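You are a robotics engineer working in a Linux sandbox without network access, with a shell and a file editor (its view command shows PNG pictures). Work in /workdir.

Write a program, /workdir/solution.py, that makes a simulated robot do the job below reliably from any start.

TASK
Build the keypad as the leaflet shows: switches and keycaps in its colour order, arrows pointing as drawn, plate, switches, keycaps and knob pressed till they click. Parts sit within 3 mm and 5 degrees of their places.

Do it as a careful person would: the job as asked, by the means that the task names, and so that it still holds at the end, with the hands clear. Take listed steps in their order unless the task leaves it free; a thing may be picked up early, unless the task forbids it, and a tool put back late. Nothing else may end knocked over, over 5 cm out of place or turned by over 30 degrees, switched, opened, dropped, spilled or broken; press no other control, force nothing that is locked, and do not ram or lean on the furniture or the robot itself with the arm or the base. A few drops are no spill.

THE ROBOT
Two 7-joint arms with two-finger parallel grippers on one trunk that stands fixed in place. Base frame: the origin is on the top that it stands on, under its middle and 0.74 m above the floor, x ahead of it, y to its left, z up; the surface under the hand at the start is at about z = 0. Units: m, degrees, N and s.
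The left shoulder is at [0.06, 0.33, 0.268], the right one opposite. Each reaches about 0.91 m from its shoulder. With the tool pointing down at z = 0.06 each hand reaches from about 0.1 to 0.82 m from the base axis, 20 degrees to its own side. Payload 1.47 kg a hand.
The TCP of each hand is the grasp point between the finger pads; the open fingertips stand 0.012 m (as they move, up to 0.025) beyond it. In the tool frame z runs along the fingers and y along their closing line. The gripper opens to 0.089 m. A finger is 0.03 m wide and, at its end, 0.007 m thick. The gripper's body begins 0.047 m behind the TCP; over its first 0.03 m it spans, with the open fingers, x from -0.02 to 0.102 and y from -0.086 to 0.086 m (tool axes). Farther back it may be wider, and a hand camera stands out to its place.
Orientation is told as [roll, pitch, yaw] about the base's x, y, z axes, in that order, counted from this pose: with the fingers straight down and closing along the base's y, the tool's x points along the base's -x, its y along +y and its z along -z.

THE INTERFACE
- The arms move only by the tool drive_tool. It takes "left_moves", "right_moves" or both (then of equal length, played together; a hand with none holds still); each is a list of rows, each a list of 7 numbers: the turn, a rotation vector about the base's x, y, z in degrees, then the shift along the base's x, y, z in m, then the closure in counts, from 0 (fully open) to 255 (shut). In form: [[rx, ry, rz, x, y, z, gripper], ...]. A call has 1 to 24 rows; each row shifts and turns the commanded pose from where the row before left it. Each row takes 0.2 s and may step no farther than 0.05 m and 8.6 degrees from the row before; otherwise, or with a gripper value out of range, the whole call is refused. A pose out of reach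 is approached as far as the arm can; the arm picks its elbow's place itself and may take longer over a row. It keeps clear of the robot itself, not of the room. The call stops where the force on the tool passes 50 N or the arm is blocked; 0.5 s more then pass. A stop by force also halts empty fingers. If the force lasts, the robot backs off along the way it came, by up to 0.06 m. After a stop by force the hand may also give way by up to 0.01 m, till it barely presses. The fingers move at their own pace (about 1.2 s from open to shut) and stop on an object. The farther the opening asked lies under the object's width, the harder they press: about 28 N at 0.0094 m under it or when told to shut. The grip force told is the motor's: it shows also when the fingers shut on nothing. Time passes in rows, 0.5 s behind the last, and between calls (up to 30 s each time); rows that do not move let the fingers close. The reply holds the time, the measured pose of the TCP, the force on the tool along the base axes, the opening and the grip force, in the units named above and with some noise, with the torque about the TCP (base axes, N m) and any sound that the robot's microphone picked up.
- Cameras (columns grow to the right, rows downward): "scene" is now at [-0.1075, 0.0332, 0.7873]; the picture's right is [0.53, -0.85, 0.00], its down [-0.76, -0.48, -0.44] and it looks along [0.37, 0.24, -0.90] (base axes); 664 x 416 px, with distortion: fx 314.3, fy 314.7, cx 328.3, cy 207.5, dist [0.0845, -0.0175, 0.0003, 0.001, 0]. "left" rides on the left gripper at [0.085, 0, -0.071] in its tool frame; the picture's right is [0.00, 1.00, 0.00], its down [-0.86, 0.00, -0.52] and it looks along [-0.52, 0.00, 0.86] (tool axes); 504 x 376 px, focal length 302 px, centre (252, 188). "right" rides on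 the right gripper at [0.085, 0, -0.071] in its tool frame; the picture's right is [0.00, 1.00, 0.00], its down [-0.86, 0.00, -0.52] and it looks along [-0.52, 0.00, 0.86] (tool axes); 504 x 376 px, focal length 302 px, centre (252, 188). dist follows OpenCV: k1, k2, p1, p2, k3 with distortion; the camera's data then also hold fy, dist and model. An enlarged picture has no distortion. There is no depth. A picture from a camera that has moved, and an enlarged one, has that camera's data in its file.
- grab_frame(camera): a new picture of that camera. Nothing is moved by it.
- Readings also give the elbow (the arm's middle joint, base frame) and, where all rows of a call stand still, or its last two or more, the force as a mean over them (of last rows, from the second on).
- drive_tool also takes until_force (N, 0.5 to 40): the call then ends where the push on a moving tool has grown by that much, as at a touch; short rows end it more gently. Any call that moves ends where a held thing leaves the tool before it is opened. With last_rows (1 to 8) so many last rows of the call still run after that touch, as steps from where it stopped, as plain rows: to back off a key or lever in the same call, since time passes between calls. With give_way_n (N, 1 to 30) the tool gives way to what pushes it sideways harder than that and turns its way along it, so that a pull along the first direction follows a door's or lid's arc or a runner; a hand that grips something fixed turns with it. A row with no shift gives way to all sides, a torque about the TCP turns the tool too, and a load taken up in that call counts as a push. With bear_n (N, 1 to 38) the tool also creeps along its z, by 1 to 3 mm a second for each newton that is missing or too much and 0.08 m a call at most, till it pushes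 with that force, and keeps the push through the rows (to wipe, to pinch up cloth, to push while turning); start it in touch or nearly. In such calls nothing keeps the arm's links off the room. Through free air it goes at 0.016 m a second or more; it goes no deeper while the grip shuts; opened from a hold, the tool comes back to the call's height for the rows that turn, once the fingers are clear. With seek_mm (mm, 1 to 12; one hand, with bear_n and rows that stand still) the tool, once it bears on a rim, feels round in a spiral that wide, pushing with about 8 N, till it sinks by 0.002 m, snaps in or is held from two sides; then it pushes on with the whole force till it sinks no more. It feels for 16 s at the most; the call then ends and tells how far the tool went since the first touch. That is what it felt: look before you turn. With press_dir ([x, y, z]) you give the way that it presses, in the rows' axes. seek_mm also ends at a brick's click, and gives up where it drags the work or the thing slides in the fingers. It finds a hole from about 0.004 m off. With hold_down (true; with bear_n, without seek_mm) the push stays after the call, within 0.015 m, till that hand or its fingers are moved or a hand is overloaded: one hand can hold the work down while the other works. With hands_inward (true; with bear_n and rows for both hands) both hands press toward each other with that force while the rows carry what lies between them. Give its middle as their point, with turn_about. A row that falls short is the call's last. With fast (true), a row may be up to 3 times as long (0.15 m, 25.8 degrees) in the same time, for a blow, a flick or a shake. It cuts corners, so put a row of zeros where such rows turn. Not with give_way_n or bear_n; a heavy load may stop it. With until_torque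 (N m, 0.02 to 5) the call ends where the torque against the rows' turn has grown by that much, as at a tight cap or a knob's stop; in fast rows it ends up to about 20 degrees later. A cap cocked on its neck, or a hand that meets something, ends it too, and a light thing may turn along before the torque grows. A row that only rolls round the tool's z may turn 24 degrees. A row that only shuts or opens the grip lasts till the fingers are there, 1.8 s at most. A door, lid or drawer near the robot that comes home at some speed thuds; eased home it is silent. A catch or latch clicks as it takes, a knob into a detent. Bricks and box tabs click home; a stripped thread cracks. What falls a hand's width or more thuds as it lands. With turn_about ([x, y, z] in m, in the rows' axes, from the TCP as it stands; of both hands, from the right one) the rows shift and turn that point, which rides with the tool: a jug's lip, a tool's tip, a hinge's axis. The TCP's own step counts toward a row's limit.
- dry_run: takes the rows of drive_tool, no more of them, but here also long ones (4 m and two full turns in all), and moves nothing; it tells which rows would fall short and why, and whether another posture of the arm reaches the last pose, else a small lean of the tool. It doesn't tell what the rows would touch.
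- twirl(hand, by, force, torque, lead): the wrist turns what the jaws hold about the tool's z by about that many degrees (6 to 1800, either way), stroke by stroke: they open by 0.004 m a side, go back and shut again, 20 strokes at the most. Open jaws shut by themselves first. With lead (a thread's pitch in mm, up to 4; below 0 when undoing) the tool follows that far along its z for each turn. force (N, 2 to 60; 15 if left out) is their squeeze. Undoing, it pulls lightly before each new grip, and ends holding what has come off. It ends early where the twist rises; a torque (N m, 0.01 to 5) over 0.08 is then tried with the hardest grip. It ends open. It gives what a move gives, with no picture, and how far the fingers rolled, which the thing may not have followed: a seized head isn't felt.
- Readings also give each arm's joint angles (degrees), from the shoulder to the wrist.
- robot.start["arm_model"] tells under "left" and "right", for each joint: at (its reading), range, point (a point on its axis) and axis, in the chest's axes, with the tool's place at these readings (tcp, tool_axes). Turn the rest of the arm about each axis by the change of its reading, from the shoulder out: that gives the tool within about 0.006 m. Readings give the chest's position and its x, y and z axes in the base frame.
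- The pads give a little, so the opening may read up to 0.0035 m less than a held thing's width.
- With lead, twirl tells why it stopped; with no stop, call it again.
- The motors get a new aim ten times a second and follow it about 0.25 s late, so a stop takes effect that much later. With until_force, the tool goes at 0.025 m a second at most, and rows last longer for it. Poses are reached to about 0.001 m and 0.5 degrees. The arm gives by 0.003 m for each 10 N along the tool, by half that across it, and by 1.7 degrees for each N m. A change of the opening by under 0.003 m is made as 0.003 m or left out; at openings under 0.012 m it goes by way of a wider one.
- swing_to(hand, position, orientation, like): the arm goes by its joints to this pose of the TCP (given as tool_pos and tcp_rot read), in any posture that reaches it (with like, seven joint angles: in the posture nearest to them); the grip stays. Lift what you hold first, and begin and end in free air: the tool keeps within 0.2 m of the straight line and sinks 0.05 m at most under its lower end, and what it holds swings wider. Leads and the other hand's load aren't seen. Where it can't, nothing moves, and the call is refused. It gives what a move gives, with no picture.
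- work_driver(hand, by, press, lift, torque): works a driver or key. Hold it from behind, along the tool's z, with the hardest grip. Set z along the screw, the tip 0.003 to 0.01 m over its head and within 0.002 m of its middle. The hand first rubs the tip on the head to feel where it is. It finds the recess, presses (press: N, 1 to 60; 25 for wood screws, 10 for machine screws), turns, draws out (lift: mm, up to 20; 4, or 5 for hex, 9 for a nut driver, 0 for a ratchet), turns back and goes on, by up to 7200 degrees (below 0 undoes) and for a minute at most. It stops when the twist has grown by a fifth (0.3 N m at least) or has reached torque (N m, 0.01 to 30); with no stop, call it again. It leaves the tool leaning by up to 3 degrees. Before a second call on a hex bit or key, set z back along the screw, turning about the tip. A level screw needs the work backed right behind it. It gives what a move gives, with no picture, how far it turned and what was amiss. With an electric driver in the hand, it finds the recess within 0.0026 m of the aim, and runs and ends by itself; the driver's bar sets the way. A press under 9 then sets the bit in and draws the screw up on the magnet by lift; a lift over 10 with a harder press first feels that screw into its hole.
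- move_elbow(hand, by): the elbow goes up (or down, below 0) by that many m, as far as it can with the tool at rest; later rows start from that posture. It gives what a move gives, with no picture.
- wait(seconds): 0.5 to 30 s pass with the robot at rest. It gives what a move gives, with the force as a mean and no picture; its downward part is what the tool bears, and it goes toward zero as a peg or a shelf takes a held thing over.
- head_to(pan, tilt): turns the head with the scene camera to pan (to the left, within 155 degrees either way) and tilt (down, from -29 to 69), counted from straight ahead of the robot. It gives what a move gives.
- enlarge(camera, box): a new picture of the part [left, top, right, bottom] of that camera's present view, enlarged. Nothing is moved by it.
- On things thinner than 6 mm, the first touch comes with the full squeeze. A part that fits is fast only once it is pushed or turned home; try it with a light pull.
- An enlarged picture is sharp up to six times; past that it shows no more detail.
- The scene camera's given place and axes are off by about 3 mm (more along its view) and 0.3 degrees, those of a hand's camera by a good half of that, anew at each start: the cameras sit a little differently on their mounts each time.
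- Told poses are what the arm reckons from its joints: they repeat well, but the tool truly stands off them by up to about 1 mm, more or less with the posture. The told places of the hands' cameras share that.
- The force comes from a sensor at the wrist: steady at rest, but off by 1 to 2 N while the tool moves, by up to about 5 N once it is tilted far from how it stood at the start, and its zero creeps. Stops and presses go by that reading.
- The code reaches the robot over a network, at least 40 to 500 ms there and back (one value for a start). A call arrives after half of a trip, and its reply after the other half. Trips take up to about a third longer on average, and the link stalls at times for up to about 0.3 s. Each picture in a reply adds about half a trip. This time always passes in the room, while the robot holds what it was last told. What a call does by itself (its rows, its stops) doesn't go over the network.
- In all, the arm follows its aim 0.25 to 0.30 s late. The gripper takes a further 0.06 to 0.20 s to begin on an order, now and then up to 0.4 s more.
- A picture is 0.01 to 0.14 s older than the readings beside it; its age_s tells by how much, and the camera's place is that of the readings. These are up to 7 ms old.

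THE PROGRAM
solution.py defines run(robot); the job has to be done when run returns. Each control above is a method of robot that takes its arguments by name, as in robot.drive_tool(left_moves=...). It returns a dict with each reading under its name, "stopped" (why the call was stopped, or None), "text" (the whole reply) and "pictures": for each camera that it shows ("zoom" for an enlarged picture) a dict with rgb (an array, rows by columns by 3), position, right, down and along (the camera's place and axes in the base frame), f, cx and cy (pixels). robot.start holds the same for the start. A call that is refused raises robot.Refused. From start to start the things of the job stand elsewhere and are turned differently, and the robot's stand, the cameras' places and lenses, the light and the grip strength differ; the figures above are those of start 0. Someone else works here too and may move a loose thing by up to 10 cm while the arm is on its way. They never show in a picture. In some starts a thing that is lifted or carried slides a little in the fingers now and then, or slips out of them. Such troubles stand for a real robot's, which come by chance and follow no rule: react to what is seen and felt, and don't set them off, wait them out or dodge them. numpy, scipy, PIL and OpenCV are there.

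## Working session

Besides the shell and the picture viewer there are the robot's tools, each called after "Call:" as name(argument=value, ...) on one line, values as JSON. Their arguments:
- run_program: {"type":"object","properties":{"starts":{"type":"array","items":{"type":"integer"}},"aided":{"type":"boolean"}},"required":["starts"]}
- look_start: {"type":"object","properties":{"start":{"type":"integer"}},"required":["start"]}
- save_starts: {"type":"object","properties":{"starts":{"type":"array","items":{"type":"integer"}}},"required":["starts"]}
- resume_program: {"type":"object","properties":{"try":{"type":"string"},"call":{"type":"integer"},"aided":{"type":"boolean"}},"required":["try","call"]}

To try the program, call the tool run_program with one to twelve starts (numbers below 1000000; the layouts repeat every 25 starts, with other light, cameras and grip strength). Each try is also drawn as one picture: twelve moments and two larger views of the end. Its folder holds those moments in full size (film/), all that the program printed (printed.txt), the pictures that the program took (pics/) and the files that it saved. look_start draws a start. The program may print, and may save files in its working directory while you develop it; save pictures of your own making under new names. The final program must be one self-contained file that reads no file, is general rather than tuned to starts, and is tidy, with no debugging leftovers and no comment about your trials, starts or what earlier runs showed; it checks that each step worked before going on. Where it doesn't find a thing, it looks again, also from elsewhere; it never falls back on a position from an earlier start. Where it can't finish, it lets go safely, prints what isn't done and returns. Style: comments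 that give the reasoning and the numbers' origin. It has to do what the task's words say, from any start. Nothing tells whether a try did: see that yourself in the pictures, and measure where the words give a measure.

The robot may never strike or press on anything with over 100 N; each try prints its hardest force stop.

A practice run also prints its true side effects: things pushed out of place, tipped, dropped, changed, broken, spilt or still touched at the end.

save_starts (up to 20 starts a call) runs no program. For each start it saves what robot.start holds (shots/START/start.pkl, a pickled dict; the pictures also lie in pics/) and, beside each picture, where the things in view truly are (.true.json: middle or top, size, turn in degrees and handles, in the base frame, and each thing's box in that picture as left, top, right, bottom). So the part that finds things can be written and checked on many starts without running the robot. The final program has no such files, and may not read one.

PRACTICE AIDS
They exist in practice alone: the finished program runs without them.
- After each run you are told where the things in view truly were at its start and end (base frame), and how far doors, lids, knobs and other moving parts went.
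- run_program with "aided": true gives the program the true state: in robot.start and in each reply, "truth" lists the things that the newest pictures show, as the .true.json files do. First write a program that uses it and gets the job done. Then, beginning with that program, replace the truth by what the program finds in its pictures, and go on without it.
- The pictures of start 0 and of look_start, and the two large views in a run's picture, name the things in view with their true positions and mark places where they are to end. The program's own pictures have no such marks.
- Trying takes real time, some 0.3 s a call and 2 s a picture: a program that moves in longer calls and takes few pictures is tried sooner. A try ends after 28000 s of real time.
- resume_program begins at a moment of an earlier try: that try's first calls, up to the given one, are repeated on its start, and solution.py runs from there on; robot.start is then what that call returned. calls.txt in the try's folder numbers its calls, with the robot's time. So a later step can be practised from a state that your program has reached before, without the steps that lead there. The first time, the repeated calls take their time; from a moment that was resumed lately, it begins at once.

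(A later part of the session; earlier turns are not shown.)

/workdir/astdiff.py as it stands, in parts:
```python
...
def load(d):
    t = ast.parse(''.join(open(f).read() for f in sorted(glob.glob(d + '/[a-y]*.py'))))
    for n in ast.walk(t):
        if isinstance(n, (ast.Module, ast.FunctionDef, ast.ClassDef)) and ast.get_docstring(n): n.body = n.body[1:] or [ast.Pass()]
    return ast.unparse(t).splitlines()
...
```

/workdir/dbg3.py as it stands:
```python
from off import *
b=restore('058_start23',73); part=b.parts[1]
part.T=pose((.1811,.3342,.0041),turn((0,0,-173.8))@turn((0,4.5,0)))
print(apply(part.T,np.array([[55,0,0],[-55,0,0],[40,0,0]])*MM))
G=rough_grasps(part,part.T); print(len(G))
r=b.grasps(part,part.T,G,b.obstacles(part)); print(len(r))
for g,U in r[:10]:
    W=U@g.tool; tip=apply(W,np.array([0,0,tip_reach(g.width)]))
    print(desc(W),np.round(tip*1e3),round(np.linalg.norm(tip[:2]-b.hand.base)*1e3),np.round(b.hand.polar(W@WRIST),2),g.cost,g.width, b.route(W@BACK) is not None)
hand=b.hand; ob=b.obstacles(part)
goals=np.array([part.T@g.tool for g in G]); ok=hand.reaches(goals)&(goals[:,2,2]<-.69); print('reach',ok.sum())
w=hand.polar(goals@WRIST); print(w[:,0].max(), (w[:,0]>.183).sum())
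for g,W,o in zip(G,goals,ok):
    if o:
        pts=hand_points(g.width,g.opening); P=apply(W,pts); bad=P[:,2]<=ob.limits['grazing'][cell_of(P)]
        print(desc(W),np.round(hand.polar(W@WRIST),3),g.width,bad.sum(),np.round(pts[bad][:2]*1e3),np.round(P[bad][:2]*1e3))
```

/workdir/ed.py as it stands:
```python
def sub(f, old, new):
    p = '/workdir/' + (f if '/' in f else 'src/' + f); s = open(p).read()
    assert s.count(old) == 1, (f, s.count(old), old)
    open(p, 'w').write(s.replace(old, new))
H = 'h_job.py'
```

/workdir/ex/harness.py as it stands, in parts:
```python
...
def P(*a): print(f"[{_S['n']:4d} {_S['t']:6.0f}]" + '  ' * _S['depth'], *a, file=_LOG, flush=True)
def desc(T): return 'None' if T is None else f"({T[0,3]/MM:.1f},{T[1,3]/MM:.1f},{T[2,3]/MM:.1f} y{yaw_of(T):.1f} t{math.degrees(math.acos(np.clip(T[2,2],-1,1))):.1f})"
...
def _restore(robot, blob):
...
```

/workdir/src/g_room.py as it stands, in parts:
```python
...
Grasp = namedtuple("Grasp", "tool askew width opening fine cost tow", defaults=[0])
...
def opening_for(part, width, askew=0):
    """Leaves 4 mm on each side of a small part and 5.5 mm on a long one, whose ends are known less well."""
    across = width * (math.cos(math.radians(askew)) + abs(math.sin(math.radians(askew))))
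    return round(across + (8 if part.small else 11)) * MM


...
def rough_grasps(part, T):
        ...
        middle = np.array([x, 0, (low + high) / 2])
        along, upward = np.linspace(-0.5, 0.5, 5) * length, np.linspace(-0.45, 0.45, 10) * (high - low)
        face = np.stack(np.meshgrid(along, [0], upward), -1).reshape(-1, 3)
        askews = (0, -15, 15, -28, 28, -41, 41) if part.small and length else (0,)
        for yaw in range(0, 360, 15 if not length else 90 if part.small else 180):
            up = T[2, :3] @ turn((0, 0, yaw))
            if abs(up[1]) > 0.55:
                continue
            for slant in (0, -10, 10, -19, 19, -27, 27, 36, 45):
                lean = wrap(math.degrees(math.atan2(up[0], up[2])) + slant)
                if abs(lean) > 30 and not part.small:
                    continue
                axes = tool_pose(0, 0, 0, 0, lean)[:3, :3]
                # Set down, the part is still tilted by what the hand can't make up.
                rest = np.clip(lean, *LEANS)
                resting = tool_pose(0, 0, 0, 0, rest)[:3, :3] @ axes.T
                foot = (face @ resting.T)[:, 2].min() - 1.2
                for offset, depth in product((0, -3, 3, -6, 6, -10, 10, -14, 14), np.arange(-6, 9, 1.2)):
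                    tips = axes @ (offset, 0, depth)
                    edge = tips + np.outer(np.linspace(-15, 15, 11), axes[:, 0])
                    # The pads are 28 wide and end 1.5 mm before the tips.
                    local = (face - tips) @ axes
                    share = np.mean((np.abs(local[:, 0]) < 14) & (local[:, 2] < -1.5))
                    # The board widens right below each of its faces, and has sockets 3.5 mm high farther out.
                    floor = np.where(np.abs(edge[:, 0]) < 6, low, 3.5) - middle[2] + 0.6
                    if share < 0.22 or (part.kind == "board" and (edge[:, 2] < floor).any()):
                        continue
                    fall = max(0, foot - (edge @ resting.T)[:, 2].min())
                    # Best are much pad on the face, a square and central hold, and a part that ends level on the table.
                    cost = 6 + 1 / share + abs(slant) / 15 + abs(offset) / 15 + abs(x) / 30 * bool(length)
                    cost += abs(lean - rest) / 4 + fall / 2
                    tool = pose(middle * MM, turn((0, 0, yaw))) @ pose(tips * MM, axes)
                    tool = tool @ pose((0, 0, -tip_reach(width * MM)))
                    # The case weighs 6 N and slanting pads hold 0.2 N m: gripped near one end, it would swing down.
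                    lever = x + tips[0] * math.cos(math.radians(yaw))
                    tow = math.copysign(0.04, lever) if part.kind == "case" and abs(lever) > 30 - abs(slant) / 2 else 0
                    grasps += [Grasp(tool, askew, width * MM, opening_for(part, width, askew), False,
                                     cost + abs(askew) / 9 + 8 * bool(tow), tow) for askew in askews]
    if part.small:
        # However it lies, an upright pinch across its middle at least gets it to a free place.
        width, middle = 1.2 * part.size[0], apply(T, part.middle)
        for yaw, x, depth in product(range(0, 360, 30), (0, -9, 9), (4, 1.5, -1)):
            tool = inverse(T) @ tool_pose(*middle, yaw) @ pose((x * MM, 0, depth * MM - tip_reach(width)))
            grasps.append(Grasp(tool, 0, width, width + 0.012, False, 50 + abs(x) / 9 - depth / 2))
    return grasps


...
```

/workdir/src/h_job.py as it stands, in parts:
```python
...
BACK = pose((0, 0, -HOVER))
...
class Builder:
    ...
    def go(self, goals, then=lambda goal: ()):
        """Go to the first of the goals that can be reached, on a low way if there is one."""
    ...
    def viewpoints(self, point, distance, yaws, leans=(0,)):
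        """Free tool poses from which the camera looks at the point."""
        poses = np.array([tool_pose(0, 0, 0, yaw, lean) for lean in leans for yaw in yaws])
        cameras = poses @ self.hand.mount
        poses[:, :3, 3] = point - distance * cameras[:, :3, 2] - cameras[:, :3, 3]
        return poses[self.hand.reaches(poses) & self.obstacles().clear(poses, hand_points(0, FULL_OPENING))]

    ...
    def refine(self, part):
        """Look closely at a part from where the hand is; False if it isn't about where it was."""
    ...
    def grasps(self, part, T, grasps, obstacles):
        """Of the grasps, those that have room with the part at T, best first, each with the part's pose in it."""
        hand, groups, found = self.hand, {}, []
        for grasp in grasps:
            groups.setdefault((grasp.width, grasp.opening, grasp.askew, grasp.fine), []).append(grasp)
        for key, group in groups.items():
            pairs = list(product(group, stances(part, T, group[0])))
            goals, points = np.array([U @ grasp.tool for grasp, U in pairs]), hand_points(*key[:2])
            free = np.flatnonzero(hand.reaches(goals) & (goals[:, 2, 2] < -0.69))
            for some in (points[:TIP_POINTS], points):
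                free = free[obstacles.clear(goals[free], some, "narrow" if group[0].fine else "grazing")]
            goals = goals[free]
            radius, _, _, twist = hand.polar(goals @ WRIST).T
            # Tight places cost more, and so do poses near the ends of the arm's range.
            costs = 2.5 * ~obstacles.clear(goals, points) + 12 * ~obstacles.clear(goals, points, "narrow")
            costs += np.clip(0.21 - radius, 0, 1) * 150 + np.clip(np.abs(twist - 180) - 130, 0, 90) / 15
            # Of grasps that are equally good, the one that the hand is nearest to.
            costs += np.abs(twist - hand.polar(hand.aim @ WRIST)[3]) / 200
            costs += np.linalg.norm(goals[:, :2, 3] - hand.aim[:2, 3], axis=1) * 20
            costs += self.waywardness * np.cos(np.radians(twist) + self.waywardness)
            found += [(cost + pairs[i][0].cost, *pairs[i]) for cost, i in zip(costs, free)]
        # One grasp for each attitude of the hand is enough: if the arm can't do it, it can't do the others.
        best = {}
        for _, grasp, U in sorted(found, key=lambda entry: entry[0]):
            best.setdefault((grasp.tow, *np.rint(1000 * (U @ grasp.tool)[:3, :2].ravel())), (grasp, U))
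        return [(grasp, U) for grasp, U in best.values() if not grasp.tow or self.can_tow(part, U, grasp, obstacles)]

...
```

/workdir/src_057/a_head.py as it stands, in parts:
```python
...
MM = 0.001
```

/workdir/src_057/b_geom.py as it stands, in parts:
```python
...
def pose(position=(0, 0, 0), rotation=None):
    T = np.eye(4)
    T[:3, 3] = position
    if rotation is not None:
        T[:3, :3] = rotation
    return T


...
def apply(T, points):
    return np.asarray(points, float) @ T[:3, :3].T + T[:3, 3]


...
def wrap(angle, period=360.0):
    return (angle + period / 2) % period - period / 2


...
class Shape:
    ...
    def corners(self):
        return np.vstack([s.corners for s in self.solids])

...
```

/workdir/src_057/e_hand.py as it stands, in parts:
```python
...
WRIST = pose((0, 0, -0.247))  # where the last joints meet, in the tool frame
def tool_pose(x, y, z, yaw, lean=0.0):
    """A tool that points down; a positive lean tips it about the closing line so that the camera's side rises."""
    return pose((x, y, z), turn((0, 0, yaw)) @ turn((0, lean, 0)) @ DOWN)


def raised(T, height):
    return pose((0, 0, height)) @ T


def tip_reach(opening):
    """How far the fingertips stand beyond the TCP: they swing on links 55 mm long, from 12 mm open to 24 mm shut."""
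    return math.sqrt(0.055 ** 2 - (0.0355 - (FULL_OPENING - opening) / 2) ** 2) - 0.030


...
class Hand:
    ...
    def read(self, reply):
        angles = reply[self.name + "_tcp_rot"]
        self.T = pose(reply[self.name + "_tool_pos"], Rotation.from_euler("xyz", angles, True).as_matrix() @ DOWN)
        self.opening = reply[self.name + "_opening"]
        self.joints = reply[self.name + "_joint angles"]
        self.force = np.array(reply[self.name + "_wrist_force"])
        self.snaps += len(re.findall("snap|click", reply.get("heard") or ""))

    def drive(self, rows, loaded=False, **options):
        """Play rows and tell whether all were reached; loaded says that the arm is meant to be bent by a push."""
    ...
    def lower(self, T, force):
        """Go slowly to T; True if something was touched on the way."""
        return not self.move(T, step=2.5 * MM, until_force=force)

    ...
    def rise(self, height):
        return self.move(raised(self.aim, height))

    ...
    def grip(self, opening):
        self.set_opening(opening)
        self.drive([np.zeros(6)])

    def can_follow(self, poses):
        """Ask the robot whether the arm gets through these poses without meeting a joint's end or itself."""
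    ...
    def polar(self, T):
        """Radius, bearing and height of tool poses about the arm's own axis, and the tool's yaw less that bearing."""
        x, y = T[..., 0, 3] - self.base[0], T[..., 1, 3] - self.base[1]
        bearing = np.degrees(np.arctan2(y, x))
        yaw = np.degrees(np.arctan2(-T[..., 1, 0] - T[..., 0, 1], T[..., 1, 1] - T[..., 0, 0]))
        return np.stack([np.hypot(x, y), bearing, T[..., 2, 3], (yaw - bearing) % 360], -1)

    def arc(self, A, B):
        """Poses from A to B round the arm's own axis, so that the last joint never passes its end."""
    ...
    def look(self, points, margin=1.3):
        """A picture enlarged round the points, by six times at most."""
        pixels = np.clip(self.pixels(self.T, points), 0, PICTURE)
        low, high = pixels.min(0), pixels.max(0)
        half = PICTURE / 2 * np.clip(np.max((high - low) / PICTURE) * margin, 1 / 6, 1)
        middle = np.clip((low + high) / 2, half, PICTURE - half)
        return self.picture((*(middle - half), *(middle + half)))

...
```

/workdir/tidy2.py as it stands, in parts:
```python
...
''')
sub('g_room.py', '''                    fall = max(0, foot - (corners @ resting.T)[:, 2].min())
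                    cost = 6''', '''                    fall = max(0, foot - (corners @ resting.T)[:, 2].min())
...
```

```bash
cd /workdir && python3 - <<'E'
from ed import *
sub('g_room.py','''            for slant in (0, -10, 10, -19, 19, -27, 27, 36, 45):
                lean = wrap(math.degrees(math.atan2(up[0], up[2])) + slant)
                if abs(lean) > 30 and not part.small:''','''            for slant in (0, -10, 10, -19, 19, -23, -27, 27, 36, 45):
                lean = wrap(math.degrees(math.atan2(up[0], up[2])) + slant)
                if abs(lean) > 33 and not part.small:''')
sub('g_room.py','np.abs(edge[:, 0]) < 6, low','np.abs(edge[:, 0]) < 5.5, low')
E
python3 dbg3.py | cut -c1-200 | head -16
cat > ex/t1.py <<'E'
def _run(robot):
    _S['n'] = 63
    b = _restore(robot, BLOB); hand = b.hand; part = b.parts[1]
    b.go(b.viewpoints(part.T[:3, 3], 0.2, range(0, 360, 30), (0, -20, 25))[:12]); b.refine(part)
    hand.grip(0)
    # which leaned poses does the robot allow next to its foot?
    for op in (17, ):
        hand.grip(op * MM)
        for lean in (-19, -23, -27, -31):
            s = ''
            for r in (74, 78, 82, 86, 90, 94, 100):
                W = tool_pose(hand.base[0] + r * MM, hand.base[1], 0.012, 180, lean) @ pose((0, 0, -tip_reach(6 * MM)))
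                if lean == -19 and r == 74: P(np.round(hand.polar(W @ WRIST), 3))
                s += ' %d:%s' % (r, hand.can_follow(hand.arc(hand.aim, W @ BACK) + [W]))
            P(op, lean, s)
    hand.grip(0)
    p = apply(part.T, np.array([-8, 0, 3.5]) * MM)
    W = tool_pose(*(p + (0, 0, 0.004)), 180, -15) @ pose((0, 0, -tip_reach(0)))
    b.go([raised(W, 0.03)]); P(hand.lower(raised(W, -0.006), 3), desc(hand.T), hand.force)
    hand.drive([np.r_[0, 0, 0, 0.003, 0, 0]] * 10, bear_n=6); hand.aim = hand.T; P(desc(hand.T), hand.force)
    hand.rise(0.05); b.go(b.viewpoints(part.T[:3, 3], 0.2, range(0, 360, 30), (0, -20, 25))[:12]); b.refine(part)
E
cat > rx.py <<'E'
"""rx.py RUN CALL exp.py: experiment with BLOB = state at that call"""
import sys,pickle,base64,os
S=pickle.load(open(f'runs/{sys.argv[1]}/states.pkl','rb'))
open('ex/resume.py','w').write(f'BLOB = base64.b64decode({base64.b64encode(S[int(sys.argv[2])])!r})\n'+open(sys.argv[3]).read())
os.system('./mk.sh ex/resume.py')
E
python3 rs.py 058_start23
```

```text
[[ 1.26590252e-01  3.28278346e-01 -2.15250265e-04]
 [ 2.35609748e-01  3.40121654e-01  8.41525027e-03]
 [ 1.41456547e-01  3.29893343e-01  9.61636171e-04]]
5327
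11
p=[142.07 329.96  40.88] yaw=-173.80 tilt=27.00 [131. 329.  19.] 71 [  0.19   3.57   0.26 182.63] 11.091666666666667 0.006 True
p=[141.98 328.99  40.87] yaw=166.40 tilt=27.02 [131. 331.  19.] 71 [  0.19  -6.68   0.26 178.2 ] 11.053482748019077 0.006 True
p=[141.77 330.88  40.87] yaw=-154.00 tilt=27.02 [131. 326.  19.] 72 [  0.19  13.84   0.26 187.03] 11.053482748019077 0.006 True
p=[141.53 328.15  40.86] yaw=146.93 tilt=27.09 [132. 333.  19.] 72 [  0.19 -16.89   0.26 173.71] 10.941445910978933 0.006 True
p=[149.45 330.76  37.03] yaw=-173.80 tilt=23.00 [140. 330.  14.] 80 [  0.19   3.45   0.26 182.75] 10.903654432503021 0.006 True
p=[149.33 327.94  37.03] yaw=165.53 tilt=23.03 [140. 330.  14.] 80 [  0.19  -6.61   0.26 178.09] 10.88664474343771 0.006 True
p=[148.87 337.07  37.39] yaw=-134.53 tilt=27.09 [140. 330.  15.] 80 [1.9000e-01 2.4690e+01 2.6000e-01 1.9089e+02] 12.620297007724723 0.006 True
p=[150.93 324.23  35.84] yaw=145.26 tilt=23.10 [142. 329.  13.] 82 [  0.18 -16.71   0.26 173.45] 11.715204721338127 0.006 True
p=[151.31 334.47  35.86] yaw=-153.13 tilt=23.03 [142. 331.  13.] 82 [1.8000e-01 1.3640e+01 2.6000e-01 1.8728e+02] 11.775718395614671 0.006 True
p=[146.17 323.42  38.74] yaw=128.10 tilt=27.17 [138. 331.  17.] 78 [  0.19 -27.45   0.26 169.5 ] 11.913937791687227 0.006 True
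reach 75
[4, 52, 73, 103, 130, 160, 187, 217, 244, 273, 300, 330, 356, 385, 411, 441, 468, 497, 523, 553, 580, 609, 636, 665]
```

```bash
cd /workdir && sed -i 's/= 63/= 73/' ex/t1.py && sed -i 's/    b = _restore(robot, BLOB); hand = b.hand; part = b.parts\[1\]/&; part.T = pose((.1811,.3342,.0041),turn((0,0,-173.8))@turn((0,4.5,0)))/' ex/t1.py && python3 rx.py 058_start23 73 ex/t1.py
```

```text
2146 solution.py
```

Call:
resume_program(try="058_start23", call=73)

```text
start 23: the program ran to its end; ended at 121 s after 43 calls; force stops 0; side effects: none; picture: runs/059_start23/film.png
truly, at the start (base frame, m): keypad case middle [0.329, 0.244, 0.01], turned 30.0 degrees; keypad board middle [0.18, 0.335, 0.014], turned -174.0 degrees; switch plate middle [0.326, 0.022, 0.017], turned -94.0 degrees; red key switch middle [0.144, 0.112, 0.008], turned -80.0 degrees; blue key switch middle [0.142, 0.213, 0.008], turned 142.0 degrees; brown key switch middle [0.337, 0.52, 0.008], turned 26.0 degrees; yellow key switch middle [0.225, 0.147, 0.008], turned 87.0 degrees; green keycap middle [0.449, 0.281, 0.006], turned -52.0 degrees; orange keycap middle [0.484, 0.514, 0.006], turned 106.0 degrees; purple keycap middle [0.393, 0.431, 0.012], turned 87.0 degrees; volume knob middle [0.193, 0.242, 0.008], turned 134.0 degrees; switch holder middle [0.315, 0.384, 0.003], turned -90.0 degrees; leaflet middle [0.591, 0.23, 0.133], turned -93.0 degrees; plate holder middle [0.326, 0.022, 0.007], turned -94.0 degrees; scrap tray middle [0.36, -0.14, 0.013], turned -90.0 degrees; phone case pack middle [0.798, 0.017, 0.248], turned -90.0 degrees
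truly, at the end (base frame, m): keypad case middle [0.327, 0.24, 0.01], turned 30.0 degrees; keypad board middle [0.191, 0.336, 0.015], turned -174.0 degrees; switch plate middle [0.326, 0.022, 0.017], turned -94.0 degrees; red key switch middle [0.144, 0.112, 0.008], turned -80.0 degrees; blue key switch middle [0.142, 0.213, 0.008], turned 142.0 degrees; brown key switch middle [0.337, 0.52, 0.008], turned 26.0 degrees; yellow key switch middle [0.225, 0.147, 0.008], turned 87.0 degrees; green keycap middle [0.449, 0.281, 0.006], turned -52.0 degrees; orange keycap middle [0.484, 0.514, 0.006], turned 106.0 degrees; purple keycap middle [0.393, 0.432, 0.012], turned 87.0 degrees; volume knob middle [0.193, 0.242, 0.008], turned 134.0 degrees; switch holder middle [0.315, 0.384, 0.003], turned -90.0 degrees; plate holder middle [0.326, 0.022, 0.007], turned -94.0 degrees; clear dome middle [0.395, -0.453, 0.026], turned -90.0 degrees; camera parts holder middle [0.33, -0.495, 0.003], turned -90.0 degrees; leaflet middle [0.591, 0.23, 0.133], turned -93.0 degrees
```

```bash
cd /workdir && d=$(ls -d runs/059*); grep -v DRY $d/log.txt | cut -c1-200; grep DRY $d/log.txt | cut -c1-250 | head -5
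```

```text
[  76    103] see board (181.2,334.2,3.9 y-173.9 t4.5) q=0.87 OK (181.5,333.7,4.4 y-173.9 t4.5)
[  78    105] [1.62e-01 0.00e+00 2.69e-01 1.80e+02]
[  85    105] 17 -19  74:False 78:False 82:False 86:False 90:False 94:True 100:True
[  92    105] 17 -23  74:False 78:False 82:False 86:False 90:False 94:True 100:True
[  99    105] 17 -27  74:False 78:False 82:False 86:False 90:True 94:True 100:True
[ 106    105] 17 -31  74:False 78:False 82:False 86:False 90:True 94:True 100:True
[ 110    114] stopped: stopped in row 14 (left hand): the force on the tool changed by as muc [0.195, 0.3344, 0.0367] [0.7, 0.2, 1.2]
[ 110    114] True (195.0,334.4,36.7 y-179.1 t164.9) [0.7 0.2 1.2]
[ 111    116] (221.7,334.5,34.7 y-179.9 t164.3) [-8.5 -0.3 13. ]
[ 116    121] see board (187.5,338.5,1.1 y-176.1 t6.8) q=0.67 NO 
[ 116    121] END real 26 pics 2
[  79    105] DRY 10 left hand would fall short row 8, 9, 10 (row 8: the arm would meet the robot's body; short by 0.006 m and 6.0 degrees; no clear posture reaches the last pose from here)
[  80    105] DRY 10 left hand would fall short row 9, 10 (row 9: the arm would meet the robot's body; short by 0.007 m and 7.0 degrees; no clear posture reaches the last pose from here)
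[  81    105] DRY 10 left hand would fall short row 9, 10 (row 9: the arm would meet the robot's body; short by 0.003 m and 3.0 degrees; no clear posture reaches the last pose from here)
[  82    105] DRY 10 left hand would fall short row 10 (row 10: the arm would meet the robot's body; short by 0.039 m and 0.0 degrees; no clear posture reaches the last pose from here)
[  83    105] DRY 10 left hand would fall short row 10 (row 10: the arm would meet the robot's body; short by 0.027 m and 0.0 degrees; no clear posture reaches the last pose from here)
```

```bash
cd /workdir; cat > ex/t1.py <<'E'
def _run(robot):
    _S['n'] = 70
    b = _restore(robot, BLOB); hand = b.hand; part = b.parts[1]
    def see():
        hand.grip(0.05)
        b.go(b.viewpoints(part.T[:3, 3], 0.2, range(0, 360, 30), (0, -20, 25))[:12]); b.refine(part)
    see()
    for lean, up, way in ((0, 0.7, 1), (-15, 0.7, -1), (-23, 0.7, 1), (-15, 1.2, -1)):
        hand.grip(0.041)
        W = part.T @ tool_pose(0.01, 0, 0.015 * abs(math.sin(math.radians(lean))), 180, lean) @ pose((0, 0, -tip_reach(0.03)))
        b.go([raised(W, 0.03)]); P('lean', lean, 'touch', hand.lower(raised(W, -0.003), 4), (hand.T - W)[2, 3] / MM, hand.force)
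        hand.rise(up * MM); P((hand.T - W)[2, 3] / MM, hand.force)
        hand.grip(0); P('op', hand.opening / MM, (hand.T - W)[2, 3] / MM, hand.force)
        hand.lower(pose(way * 0.015 * part.T[:3, 0]) @ raised(hand.aim, 0.5 * MM), 16); P('towed op', hand.opening / MM, hand.force)
        A = hand.aim
        hand.rise(0.01); P('lifted op', hand.opening / MM, hand.force); hand.look(apply(part.T, part.shape.corners()), 1.3)
        hand.lower(A, 3); hand.grip(0.04); hand.rise(0.04)
        if hand.opening > 0: part.T = pose(way * 0.015 * part.T[:3, 0]) @ part.T
        see()
E
python3 rx.py 058_start21 70 ex/t1.py
```

```text
2144 solution.py
```

Call:
resume_program(try="058_start21", call=70)

```text
start 21: the program ran to its end; ended at 227 s after 68 calls; force stops 0; side effects: none; picture: runs/060_start21/film.png
truly, at the start (base frame, m): keypad case middle [0.31, 0.215, 0.01], turned -89.0 degrees; keypad board middle [0.139, 0.241, 0.01], turned -17.0 degrees; switch plate middle [0.289, 0.047, 0.017], turned -92.0 degrees; red key switch middle [0.193, 0.357, 0.007], turned 102.0 degrees; blue key switch middle [0.234, 0.251, 0.008], turned -31.0 degrees; brown key switch middle [0.374, 0.177, 0.008], turned 120.0 degrees; yellow key switch middle [0.409, 0.216, 0.008], turned 137.0 degrees; green keycap middle [0.14, 0.074, 0.006], turned -11.0 degrees; orange keycap middle [0.175, 0.308, 0.006], turned -159.0 degrees; volume knob middle [0.371, 0.298, 0.008], turned -160.0 degrees; switch holder middle [0.311, 0.426, 0.003], turned -80.0 degrees; leaflet middle [0.577, 0.278, 0.133], turned -94.0 degrees; plate holder middle [0.289, 0.047, 0.007], turned -92.0 degrees; scrap tray middle [0.36, -0.14, 0.013], turned -90.0 degrees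; new lens middle [0.25, -0.18, 0.012], turned -90.0 degrees; phone case pack middle [0.798, 0.016, 0.248], turned -90.0 degrees
truly, at the end (base frame, m): keypad case middle [0.31, 0.215, 0.01], turned -89.0 degrees; keypad board middle [0.218, 0.187, 0.01], turned -17.0 degrees; switch plate middle [0.289, 0.047, 0.017], turned -92.0 degrees; red key switch middle [0.193, 0.357, 0.007], turned 102.0 degrees; blue key switch middle [0.234, 0.251, 0.008], turned -31.0 degrees; brown key switch middle [0.374, 0.177, 0.008], turned 120.0 degrees; yellow key switch middle [0.409, 0.216, 0.008], turned 137.0 degrees; green keycap middle [0.14, 0.074, 0.006], turned -11.0 degrees; orange keycap middle [0.175, 0.308, 0.006], turned -159.0 degrees; purple keycap middle [0.303, 0.52, 0.006], turned -50.0 degrees; volume knob middle [0.371, 0.298, 0.008], turned -160.0 degrees; plate holder middle [0.289, 0.047, 0.007], turned -92.0 degrees; switch holder middle [0.311, 0.426, 0.003], turned -80.0 degrees; clear dome middle [0.395, -0.453, 0.026], turned -90.0 degrees; camera parts holder middle [0.33, -0.495, 0.003], turned -90.0 degrees; scrap tray middle [0.36, -0.14, 0.013], turned -90.0 degrees
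```

```bash
cd /workdir && d=$(ls -d runs/060*); grep -v DRY $d/log.txt | cut -c1-150; ls $d/pics | tr '\n' ' '
```

```text
[  74    123] see board (219.2,186.5,0.4 y-16.8 t0.2) q=0.92 OK (219.5,186.5,0.0 y-16.8 t0.0)
[  78    133] stopped: stopped in row 14 (left hand): the force on the tool changed by as muc [0.2298, 0.1836, 0.0244] [0.2, -0.3, 0.8]
[  78    133] lean 0 touch True -0.2606805665644855 [ 0.2 -0.3  0.8]
[  79    134] 0.43931943343551366 [0.  0.  0.6]
[  80    135] op 0.0 2.939319433435512 [-0.4  1.1  8.6]
[  81    137] towed op 0.0 [-2.   0.6  8. ]
[  82    138] stopped: stopped in row 1 (left hand): the held thing left the tool; the comman [0.244, 0.1793, 0.0357] [-0.1, -0.3, 0.5]
[  82    138] lifted op 0.0 [-0.1 -0.3  0.5]
[  90    149] see board (232.5,182.3,0.3 y-16.6 t0.2) q=0.92 OK (232.7,182.3,0.0 y-16.6 t0.0)
[  94    159] stopped: stopped in row 14 (left hand): the force on the tool changed by as muc [0.249, 0.1771, 0.0271] [0.2, -0.7, 1.2]
[  94    159] lean -15 touch True -0.6026739296473849 [ 0.2 -0.7  1.2]
[  95    160] -0.10267392964738442 [ 0.  -0.6  0.5]
[  96    161] gripped 29.7
[  96    161] op 29.7 0.4973260703526154 [ 0.4 -0.7  2.8]
[  97    163] towed op 29.7 [ 0.1 -0.6  0.9]
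[  98    164] lifted op 29.7 [ 0.2 -0.5  0.2]
[ 106    175] see board (217.5,186.5,0.5 y-16.8 t0.2) q=0.93 OK (217.8,186.5,0.0 y-16.8 t0.0)
[ 110    185] stopped: stopped in row 14 (left hand): the force on the tool changed by as muc [0.2364, 0.1812, 0.0281] [0.3, -1.1, 1.1]
[ 110    185] lean -23 touch True -0.4612430783019934 [ 0.3 -1.1  1.1]
[ 111    186] 0.43875692169800806 [ 0.1 -0.9  0.6]
[ 112    187] gripped 29.7
[ 112    187] op 29.7 0.43875692169800806 [ 0.  -1.   0.9]
[ 113    189] towed op 29.3 [-0.1 -0.8  0.3]
[ 114    190] lifted op 29.3 [ 0.   0.8 -2.4]
[ 116    192] stopped: stopped in row 4 (left hand): the force on the tool changed by as much [0.2517, 0.1766, 0.0319] [0.7, -0.8, -2.4]
[ 122    201] see board (232.6,182.2,0.7 y-16.7 t0.2) q=0.92 OK (233.1,182.2,0.0 y-16.7 t0.0)
[ 126    211] stopped: stopped in row 14 (left hand): the force on the tool changed by as muc [0.2493, 0.1775, 0.0273] [0.0, -0.4, 1.7]
[ 126    211] lean -15 touch True -0.4026739296473826 [ 0.  -0.4  1.7]
[ 127    212] 0.397326070352616 [ 0.  -0.7  0.6]
[ 128    213] gripped 29.3
[ 128    213] op 29.3 0.4973260703526154 [ 0.  -0.6  0.7]
[ 129    215] towed op 29.3 [ 0.2 -0.7  0.6]
[ 130    216] lifted op 29.3 [ 0.1 -0.6  0.4]
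[ 138    226] see board (217.8,186.6,0.4 y-16.8 t0.2) q=0.92 OK (218.1,186.6,0.0 y-16.8 t0.0)
[ 138    226] END real 79 pics 9
093_zoom.json 093_zoom.png 104_zoom.json 104_zoom.png 112_zoom.json 112_zoom.png 122_zoom.json 122_zoom.png 130_zoom.json 130_zoom.png 140_zoom.json 140_zoom.png 148_zoom.json 148_zoom.png 159_zoom.json 159_zoom.png 167_zoom.json 167_zoom.png 
```

```bash
cd /workdir; python3 - <<'E'
from ed import *
sub('g_room.py','''    if part.small:
        # However it lies,''','''    if part.kind == "board":
        # Where the encoder is out of reach, the lower corners of leaning fingers hold the board by its thin edges.
        for x, yaw, lean, depth, tow in product((-45, -25, 0), (0, 180), (-15, -23, 15, 23), (0.9, 3), (-0.04, 0)):
            tool = tool_pose(x * MM, 0, -depth * MM, yaw, lean) @ pose((math.copysign(0.015, lean), 0, -tip_reach(0.03)))
            grasps.append(Grasp(tool, 0, 0.03, opening_for(part, 30), False, (25 if tow else 40) - depth, tow))
    if part.small:
        # However it lies,''')
sub(H,'''            costs += np.clip(0.21 - radius, 0, 1) * 150 + np.clip(np.abs(twist - 180) - 130, 0, 90) / 15
''','''            costs += np.clip(0.21 - radius, 0, 1) * 150 + np.clip(np.abs(twist - 180) - 130, 0, 90) / 15
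            # The robot seldom lets the TCP come nearer than 0.1 m to the arm's own axis.
            costs += np.clip(0.102 - hand.polar(goals)[:, 0], 0, 1) * 2500
''')
E
sed -i '/^hand=b.hand; ob/,$d' dbg3.py; sed -i 's/g.cost,g.width,/round(g.cost,1),g.width,g.tow,/; s/r\[:10\]/r[:14]/' dbg3.py; python3 dbg3.py; sed -n '/def recognise_long/,$p' src/f_sight.py; awk 'length>120{print FILENAME": "FNR}' src/*.py
```

```text
[[ 1.26590252e-01  3.28278346e-01 -2.15250265e-04]
 [ 2.35609748e-01  3.40121654e-01  8.41525027e-03]
 [ 1.41456547e-01  3.29893343e-01  9.61636171e-04]]
5423
14
p=[155.4  331.41  35.79] yaw=-173.80 tilt=23.00 [146. 330.  13.] 86 [  0.19   3.54   0.26 182.66] 13.5 0.006 0 True
p=[155.25 327.05  35.79] yaw=165.53 tilt=23.03 [146. 329.  13.] 86 [  0.19  -6.67   0.26 178.15] 13.5 0.006 0 True
p=[154.12 331.27  36.05] yaw=-173.80 tilt=27.00 [143. 330.  14.] 83 [  0.21   3.72   0.26 182.48] 13.7 0.006 0 True
p=[153.98 327.24  36.04] yaw=166.40 tilt=27.02 [143. 329.  14.] 83 [  0.21  -6.77   0.26 178.3 ] 13.7 0.006 0 True
p=[154.32 335.63  35.79] yaw=-153.13 tilt=23.03 [145. 332.  13.] 86 [  0.19  13.77   0.26 187.15] 13.5 0.006 0 True
p=[153.89 322.94  35.78] yaw=145.26 tilt=23.10 [145. 328.  13.] 85 [  0.19 -16.83   0.26 173.57] 13.4 0.006 0 True
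p=[153.12 335.17  36.04] yaw=-154.00 tilt=27.02 [143. 331.  14.] 83 [  0.2   14.25   0.26 186.62] 13.7 0.006 0 True
p=[152.71 323.45  36.03] yaw=146.93 tilt=27.09 [143. 329.  14.] 83 [  0.2  -17.25   0.26 174.06] 13.5 0.006 0 True
p=[174.97 333.53  29.26] yaw=-173.80 tilt=18.50 [167. 333.   6.] 107 [  0.19   3.56   0.26 182.64] 37 0.03 0 True
p=[215.57 337.95  33.71] yaw=-173.80 tilt=10.50 [211. 337.   9.] 151 [  0.2    3.66   0.28 182.54] 24.1 0.03 -0.04 True
p=[151.06 338.61  36.03] yaw=-134.53 tilt=27.09 [143. 331.  14.] 83 [1.9000e-01 2.4830e+01 2.6000e-01 1.9075e+02] 13.5 0.006 0 True
p=[150.44 320.2   36.02] yaw=128.10 tilt=27.17 [142. 328.  14.] 82 [  0.19 -27.71   0.26 169.76] 13.4 0.006 0 True
p=[215.57 337.95  33.71] yaw=-173.80 tilt=10.50 [211. 337.   9.] 151 [  0.2    3.66   0.28 182.54] 39.1 0.03 0 True
p=[148.15 341.29  36.02] yaw=-115.70 tilt=27.17 [142. 332.  14.] 82 [1.8000e-01 3.5480e+01 2.6000e-01 1.9487e+02] 13.4 0.006 0 True
def recognise_long(view, part, place, last):
    """The pose and the quality of a long part's best fit with its middle near place; last is a hint."""
    near, yaws = shifted(place, 2.5 * MM) + shifted(place, 6 * MM)[1:], range(0, part.symmetry, 180)
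    # Each stage is tried if the fit so far is under its first number, and wins if it is better by the second.
    stages = ((0.75, 0, near, [0], [0], 1.5), (0.85, 0.03, near[:1], (8, 20), range(0, 360, 45), 8),
              (0.78, 0.03, near[7:], (12, 25, 38), range(0, 360, 45), 10))
    found = (place, 0.0) if last is None else search(view, part.shape, shifted(last, 2.5 * MM), (8, 8, 3, 5, 5, 8))
    for enough, margin, places, tilts, azimuths, firm in stages:
        if found[1] < enough:
            other = search(view, part.shape, lying_at(part, places, tilts, azimuths, yaws), (10, 10, 6, firm, firm, 20))
            found = other if other[1] >= found[1] + margin else found
    return found
src/g_room.py: 178
```

```bash
cd /workdir && python3 - <<'E'
from ed import *
sub('g_room.py','''        for x, yaw, lean, depth, tow in product((-45, -25, 0), (0, 180), (-15, -23, 15, 23), (0.9, 3), (-0.04, 0)):
            tool = tool_pose(x * MM, 0, -depth * MM, yaw, lean) @ pose((math.copysign(0.015, lean), 0, -tip_reach(0.03)))
''','''        for x, yaw, lean, depth, tow in product((-45, -25, 0), (0, 180), (-15, -23, 15, 23), (0.9, 2, 3), (-0.04, 0)):
            corner = tool_pose(x * MM, 0, -depth * MM, yaw, lean)
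            tool = corner @ pose((math.copysign(0.015, lean), 0, -tip_reach(0.03)))
''')
sub(H,'''            # The robot seldom lets the TCP come nearer than 0.1 m to the arm's own axis.
            costs += np.clip(0.102 - hand.polar(goals)[:, 0], 0, 1) * 2500
''','''            # The robot seldom lets the fingertips come nearer than 9 cm to the arm's own axis.
            costs += 40 * (hand.polar(goals @ pose((0, 0, tip_reach(key[0]))))[:, 0] < 0.09)
''')
E
python3 dbg3.py | head -12 | tail -8; ./mk.sh
```

```text
14
p=[215.66 337.95  32.62] yaw=-173.80 tilt=10.50 [211. 337.   8.] 151 [  0.2    3.66   0.28 182.54] 23 0.03 -0.04 True
p=[174.97 333.53  29.26] yaw=-173.80 tilt=18.50 [167. 333.   6.] 107 [  0.19   3.56   0.26 182.64] 37 0.03 0 True
p=[215.66 337.95  32.62] yaw=-173.80 tilt=10.50 [211. 337.   8.] 151 [  0.2    3.66   0.28 182.54] 38 0.03 0 True
p=[142.07 329.96  40.88] yaw=-173.80 tilt=27.00 [131. 329.  19.] 71 [  0.19   3.57   0.26 182.63] 11.1 0.006 0 True
p=[141.98 328.99  40.87] yaw=166.40 tilt=27.02 [131. 331.  19.] 71 [  0.19  -6.68   0.26 178.2 ] 11.1 0.006 0 True
p=[141.77 330.88  40.87] yaw=-154.00 tilt=27.02 [131. 326.  19.] 72 [  0.19  13.84   0.26 187.03] 11.1 0.006 0 True
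p=[141.53 328.15  40.86] yaw=146.93 tilt=27.09 [132. 333.  19.] 72 [  0.19 -16.89   0.26 173.71] 10.9 0.006 0 True
2132 solution.py
```

Call:
run_program(starts=[23,21,24,48,46])

```text
start 23: the program ran to its end; ended at 732 s after 546 calls; force stops 0; side effects: none; picture: runs/061_start23/film.png
truly, at the start (base frame, m): keypad case middle [0.329, 0.244, 0.01], turned 30.0 degrees; keypad board middle [0.18, 0.335, 0.014], turned -174.0 degrees; switch plate middle [0.326, 0.022, 0.017], turned -94.0 degrees; red key switch middle [0.144, 0.112, 0.008], turned -80.0 degrees; blue key switch middle [0.142, 0.213, 0.008], turned 142.0 degrees; brown key switch middle [0.337, 0.52, 0.008], turned 26.0 degrees; yellow key switch middle [0.225, 0.147, 0.008], turned 87.0 degrees; green keycap middle [0.449, 0.281, 0.006], turned -52.0 degrees; orange keycap middle [0.484, 0.514, 0.006], turned 106.0 degrees; purple keycap middle [0.393, 0.431, 0.012], turned 87.0 degrees; volume knob middle [0.193, 0.242, 0.008], turned 134.0 degrees; switch holder middle [0.315, 0.384, 0.003], turned -90.0 degrees; leaflet middle [0.591, 0.23, 0.133], turned -93.0 degrees; plate holder middle [0.326, 0.022, 0.007], turned -94.0 degrees; scrap tray middle [0.36, -0.14, 0.013], turned -90.0 degrees; phone case pack middle [0.798, 0.017, 0.248], turned -90.0 degrees
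truly, at the end (base frame, m): keypad case middle [0.33, 0.245, 0.01], turned 30.0 degrees; switch plate middle [0.33, 0.245, 0.019], turned 30.0 degrees; yellow key switch middle [0.34, 0.252, 0.024], turned 30.0 degrees; green keycap middle [0.291, 0.223, 0.033], turned 30.0 degrees; orange keycap middle [0.307, 0.232, 0.033], turned 30.0 degrees; purple keycap middle [0.324, 0.242, 0.033], turned 30.0 degrees; teal keycap middle [0.34, 0.252, 0.033], turned 30.0 degrees; volume knob middle [0.365, 0.265, 0.03], turned -170.0 degrees; switch holder middle [0.315, 0.384, 0.003], turned -90.0 degrees; clear dome middle [0.395, -0.453, 0.026], turned -90.0 degrees; leaflet middle [0.591, 0.23, 0.133], turned -93.0 degrees; camera parts holder middle [0.33, -0.495, 0.003], turned -90.0 degrees; leaflet middle [0.599, -0.35, 0.133], turned -90.0 degrees; phone case pack middle [0.803, 0.323, 0.488], turned -90.0 degrees

start 21: the program ran to its end; ended at 738 s after 540 calls; force stops 0; side effects: none; picture: runs/061_start21/film.png
truly, at the start (base frame, m): keypad case middle [0.31, 0.215, 0.01], turned -89.0 degrees; keypad board middle [0.139, 0.241, 0.01], turned -17.0 degrees; switch plate middle [0.289, 0.047, 0.017], turned -92.0 degrees; red key switch middle [0.193, 0.357, 0.007], turned 102.0 degrees; blue key switch middle [0.234, 0.251, 0.008], turned -31.0 degrees; brown key switch middle [0.374, 0.177, 0.008], turned 120.0 degrees; yellow key switch middle [0.409, 0.216, 0.008], turned 137.0 degrees; green keycap middle [0.14, 0.074, 0.006], turned -11.0 degrees; orange keycap middle [0.175, 0.308, 0.006], turned -159.0 degrees; volume knob middle [0.371, 0.298, 0.008], turned -160.0 degrees; switch holder middle [0.311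, 0.426, 0.003], turned -80.0 degrees; leaflet middle [0.577, 0.278, 0.133], turned -94.0 degrees; plate holder middle [0.289, 0.047, 0.007], turned -92.0 degrees; scrap tray middle [0.36, -0.14, 0.013], turned -90.0 degrees; new lens middle [0.25, -0.18, 0.012], turned -90.0 degrees; phone case pack middle [0.798, 0.016, 0.248], turned -90.0 degrees
truly, at the end (base frame, m): keypad case middle [0.313, 0.215, 0.01], turned -89.0 degrees; keypad board middle [0.312, 0.216, 0.022], turned -89.0 degrees; switch plate middle [0.313, 0.215, 0.019], turned -89.0 degrees; blue key switch middle [0.312, 0.241, 0.024], turned -89.0 degrees; brown key switch middle [0.312, 0.222, 0.024], turned -89.0 degrees; yellow key switch middle [0.313, 0.203, 0.024], turned -179.0 degrees; green keycap middle [0.312, 0.26, 0.033], turned -89.0 degrees; orange keycap middle [0.312, 0.241, 0.033], turned 91.0 degrees; purple keycap middle [0.312, 0.222, 0.033], turned -89.0 degrees; teal keycap middle [0.313, 0.203, 0.033], turned -89.0 degrees; volume knob middle [0.313, 0.176, 0.03], turned 178.0 degrees; switch holder middle [0.311, 0.426, 0.003], turned -80.0 degrees; clear dome middle [0.395, -0.453, 0.026], turned -90.0 degrees; camera parts holder middle [0.33, -0.495, 0.003], turned -90.0 degrees; leaflet middle [0.577, 0.278, 0.133], turned -94.0 degrees; leaflet middle [0.599, -0.35, 0.133], turned -90.0 degrees

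start 24: the program ran to its end; ended at 870 s after 553 calls; force stops 0; side effects: none; picture: runs/061_start24/film.png
truly, at the start (base frame, m): keypad case middle [0.222, 0.185, 0.01], turned -1.0 degrees; keypad board middle [0.172, 0.299, 0.01], turned 67.0 degrees; switch plate middle [0.314, -0.027, 0.017], turned -87.0 degrees; blue key switch middle [0.335, 0.226, 0.008], turned -152.0 degrees; brown key switch middle [0.231, 0.33, 0.014], turned -70.0 degrees; yellow key switch middle [0.43, 0.243, 0.008], turned 29.0 degrees; green keycap middle [0.425, 0.372, 0.012], turned 131.0 degrees; orange keycap middle [0.333, 0.088, 0.006], turned 3.0 degrees; purple keycap middle [0.394, 0.13, 0.006], turned -94.0 degrees; teal keycap middle [0.448, 0.468, 0.006], turned 53.0 degrees; volume knob middle [0.429, 0.192, 0.008], turned 165.0 degrees; plate holder middle [0.314, -0.027, 0.007], turned -87.0 degrees; leaflet middle [0.595, 0.241, 0.133], turned -88.0 degrees; scrap tray middle [0.36, -0.19, 0.013], turned -90.0 degrees; switch holder middle [0.32, 0.337, 0.003], turned -90.0 degrees; phone case pack middle [0.798, -0.034, 0.248], turned -90.0 degrees
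truly, at the end (base frame, m): keypad case middle [0.246, 0.158, 0.01], turned -2.0 degrees; switch plate middle [0.246, 0.158, 0.019], turned -2.0 degrees; green keycap middle [0.202, 0.16, 0.033], turned -3.0 degrees; orange keycap middle [0.221, 0.159, 0.033], turned 178.0 degrees; purple keycap middle [0.24, 0.158, 0.033], turned -2.0 degrees; teal keycap middle [0.259, 0.157, 0.033], turned -2.0 degrees; volume knob middle [0.287, 0.155, 0.03], turned 112.0 degrees; clear dome middle [0.395, -0.503, 0.026], turned -90.0 degrees; camera parts holder middle [0.33, -0.545, 0.003], turned -90.0 degrees; leaflet middle [0.599, -0.4, 0.133], turned -90.0 degrees; new lens middle [0.25, -0.23, 0.012], turned -90.0 degrees; switch holder middle [0.32, 0.337, 0.003], turned -90.0 degrees

start 48: the program ran to its end; ended at 806 s after 505 calls; force stops 0; side effects: none; picture: runs/061_start48/film.png
truly, at the start (base frame, m): keypad case middle [0.329, 0.244, 0.01], turned 30.0 degrees; keypad board middle [0.18, 0.335, 0.014], turned -174.0 degrees; switch plate middle [0.326, 0.022, 0.017], turned -94.0 degrees; red key switch middle [0.144, 0.112, 0.008], turned -80.0 degrees; blue key switch middle [0.142, 0.213, 0.008], turned 142.0 degrees; yellow key switch middle [0.225, 0.147, 0.008], turned 87.0 degrees; green keycap middle [0.449, 0.281, 0.006], turned -52.0 degrees; orange keycap middle [0.484, 0.514, 0.006], turned 106.0 degrees; purple keycap middle [0.393, 0.431, 0.012], turned 87.0 degrees; volume knob middle [0.193, 0.242, 0.008], turned 134.0 degrees; switch holder middle [0.315, 0.384, 0.003], turned -90.0 degrees; leaflet middle [0.591, 0.23, 0.133], turned -93.0 degrees; phone case pack middle [0.798, 0.016, 0.248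], turned -90.0 degrees; plate holder middle [0.326, 0.022, 0.007], turned -94.0 degrees; earphone pack middle [0.788, -0.137, 0.248], turned -90.0 degrees; scrap tray middle [0.36, -0.14, 0.013], turned -90.0 degrees
truly, at the end (base frame, m): keypad case middle [0.328, 0.239, 0.01], turned 31.0 degrees; switch plate middle [0.328, 0.239, 0.019], turned 31.0 degrees; red key switch middle [0.29, 0.217, 0.024], turned -59.0 degrees; blue key switch middle [0.306, 0.226, 0.024], turned -149.0 degrees; yellow key switch middle [0.339, 0.246, 0.024], turned 31.0 degrees; green keycap middle [0.29, 0.217, 0.033], turned 31.0 degrees; orange keycap middle [0.306, 0.226, 0.033], turned 30.0 degrees; purple keycap middle [0.322, 0.236, 0.033], turned 31.0 degrees; teal keycap middle [0.339, 0.246, 0.033], turned 30.0 degrees; volume knob middle [0.363, 0.259, 0.03], turned -168.0 degrees; clear dome middle [0.395, -0.453, 0.026], turned -90.0 degrees; camera parts holder middle [0.33, -0.495, 0.003], turned -90.0 degrees; switch holder middle [0.315, 0.384, 0.003], turned -90.0 degrees; leaflet middle [0.591, 0.23, 0.133], turned -93.0 degrees; leaflet middle [0.599, -0.35, 0.133], turned -90.0 degrees

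start 46: the program ran to its end; ended at 1110 s after 753 calls; force stops 0; side effects: none; picture: runs/061_start46/film.png
truly, at the start (base frame, m): keypad case middle [0.31, 0.215, 0.01], turned -89.0 degrees; keypad board middle [0.139, 0.241, 0.01], turned -17.0 degrees; switch plate middle [0.289, 0.047, 0.017], turned -92.0 degrees; blue key switch middle [0.234, 0.252, 0.008], turned -31.0 degrees; brown key switch middle [0.374, 0.177, 0.008], turned 120.0 degrees; yellow key switch middle [0.409, 0.216, 0.008], turned 137.0 degrees; green keycap middle [0.14, 0.074, 0.006], turned -11.0 degrees; orange keycap middle [0.175, 0.308, 0.006], turned -159.0 degrees; purple keycap middle [0.303, 0.52, 0.006], turned -50.0 degrees; volume knob middle [0.371, 0.298, 0.008], turned -160.0 degrees; leaflet middle [0.577, 0.278, 0.133], turned -94.0 degrees; plate holder middle [0.289, 0.047, 0.007], turned -92.0 degrees; phone case pack middle [0.798, 0.017, 0.248], turned -90.0 degrees; scrap tray middle [0.36, -0.14, 0.013], turned -90.0 degrees; switch holder middle [0.311, 0.426, 0.003], turned -80.0 degrees; earphone pack middle [0.788, -0.137, 0.248], turned -90.0 degrees
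truly, at the end (base frame, m): keypad case middle [0.311, 0.215, 0.01], turned -89.0 degrees; switch plate middle [0.311, 0.215, 0.019], turned -89.0 degrees; green keycap middle [0.31, 0.26, 0.033], turned -89.0 degrees; orange keycap middle [0.31, 0.241, 0.033], turned 91.0 degrees; purple keycap middle [0.31, 0.222, 0.033], turned -89.0 degrees; teal keycap middle [0.311, 0.203, 0.033], turned -89.0 degrees; volume knob middle [0.311, 0.175, 0.03], turned -78.0 degrees; clear dome middle [0.395, -0.453, 0.026], turned -90.0 degrees; camera parts holder middle [0.33, -0.495, 0.003], turned -90.0 degrees; switch holder middle [0.311, 0.426, 0.003], turned -80.0 degrees; leaflet middle [0.599, -0.35, 0.133], turned -90.0 degrees; leaflet middle [0.577, 0.278, 0.133], turned -94.0 degrees
```

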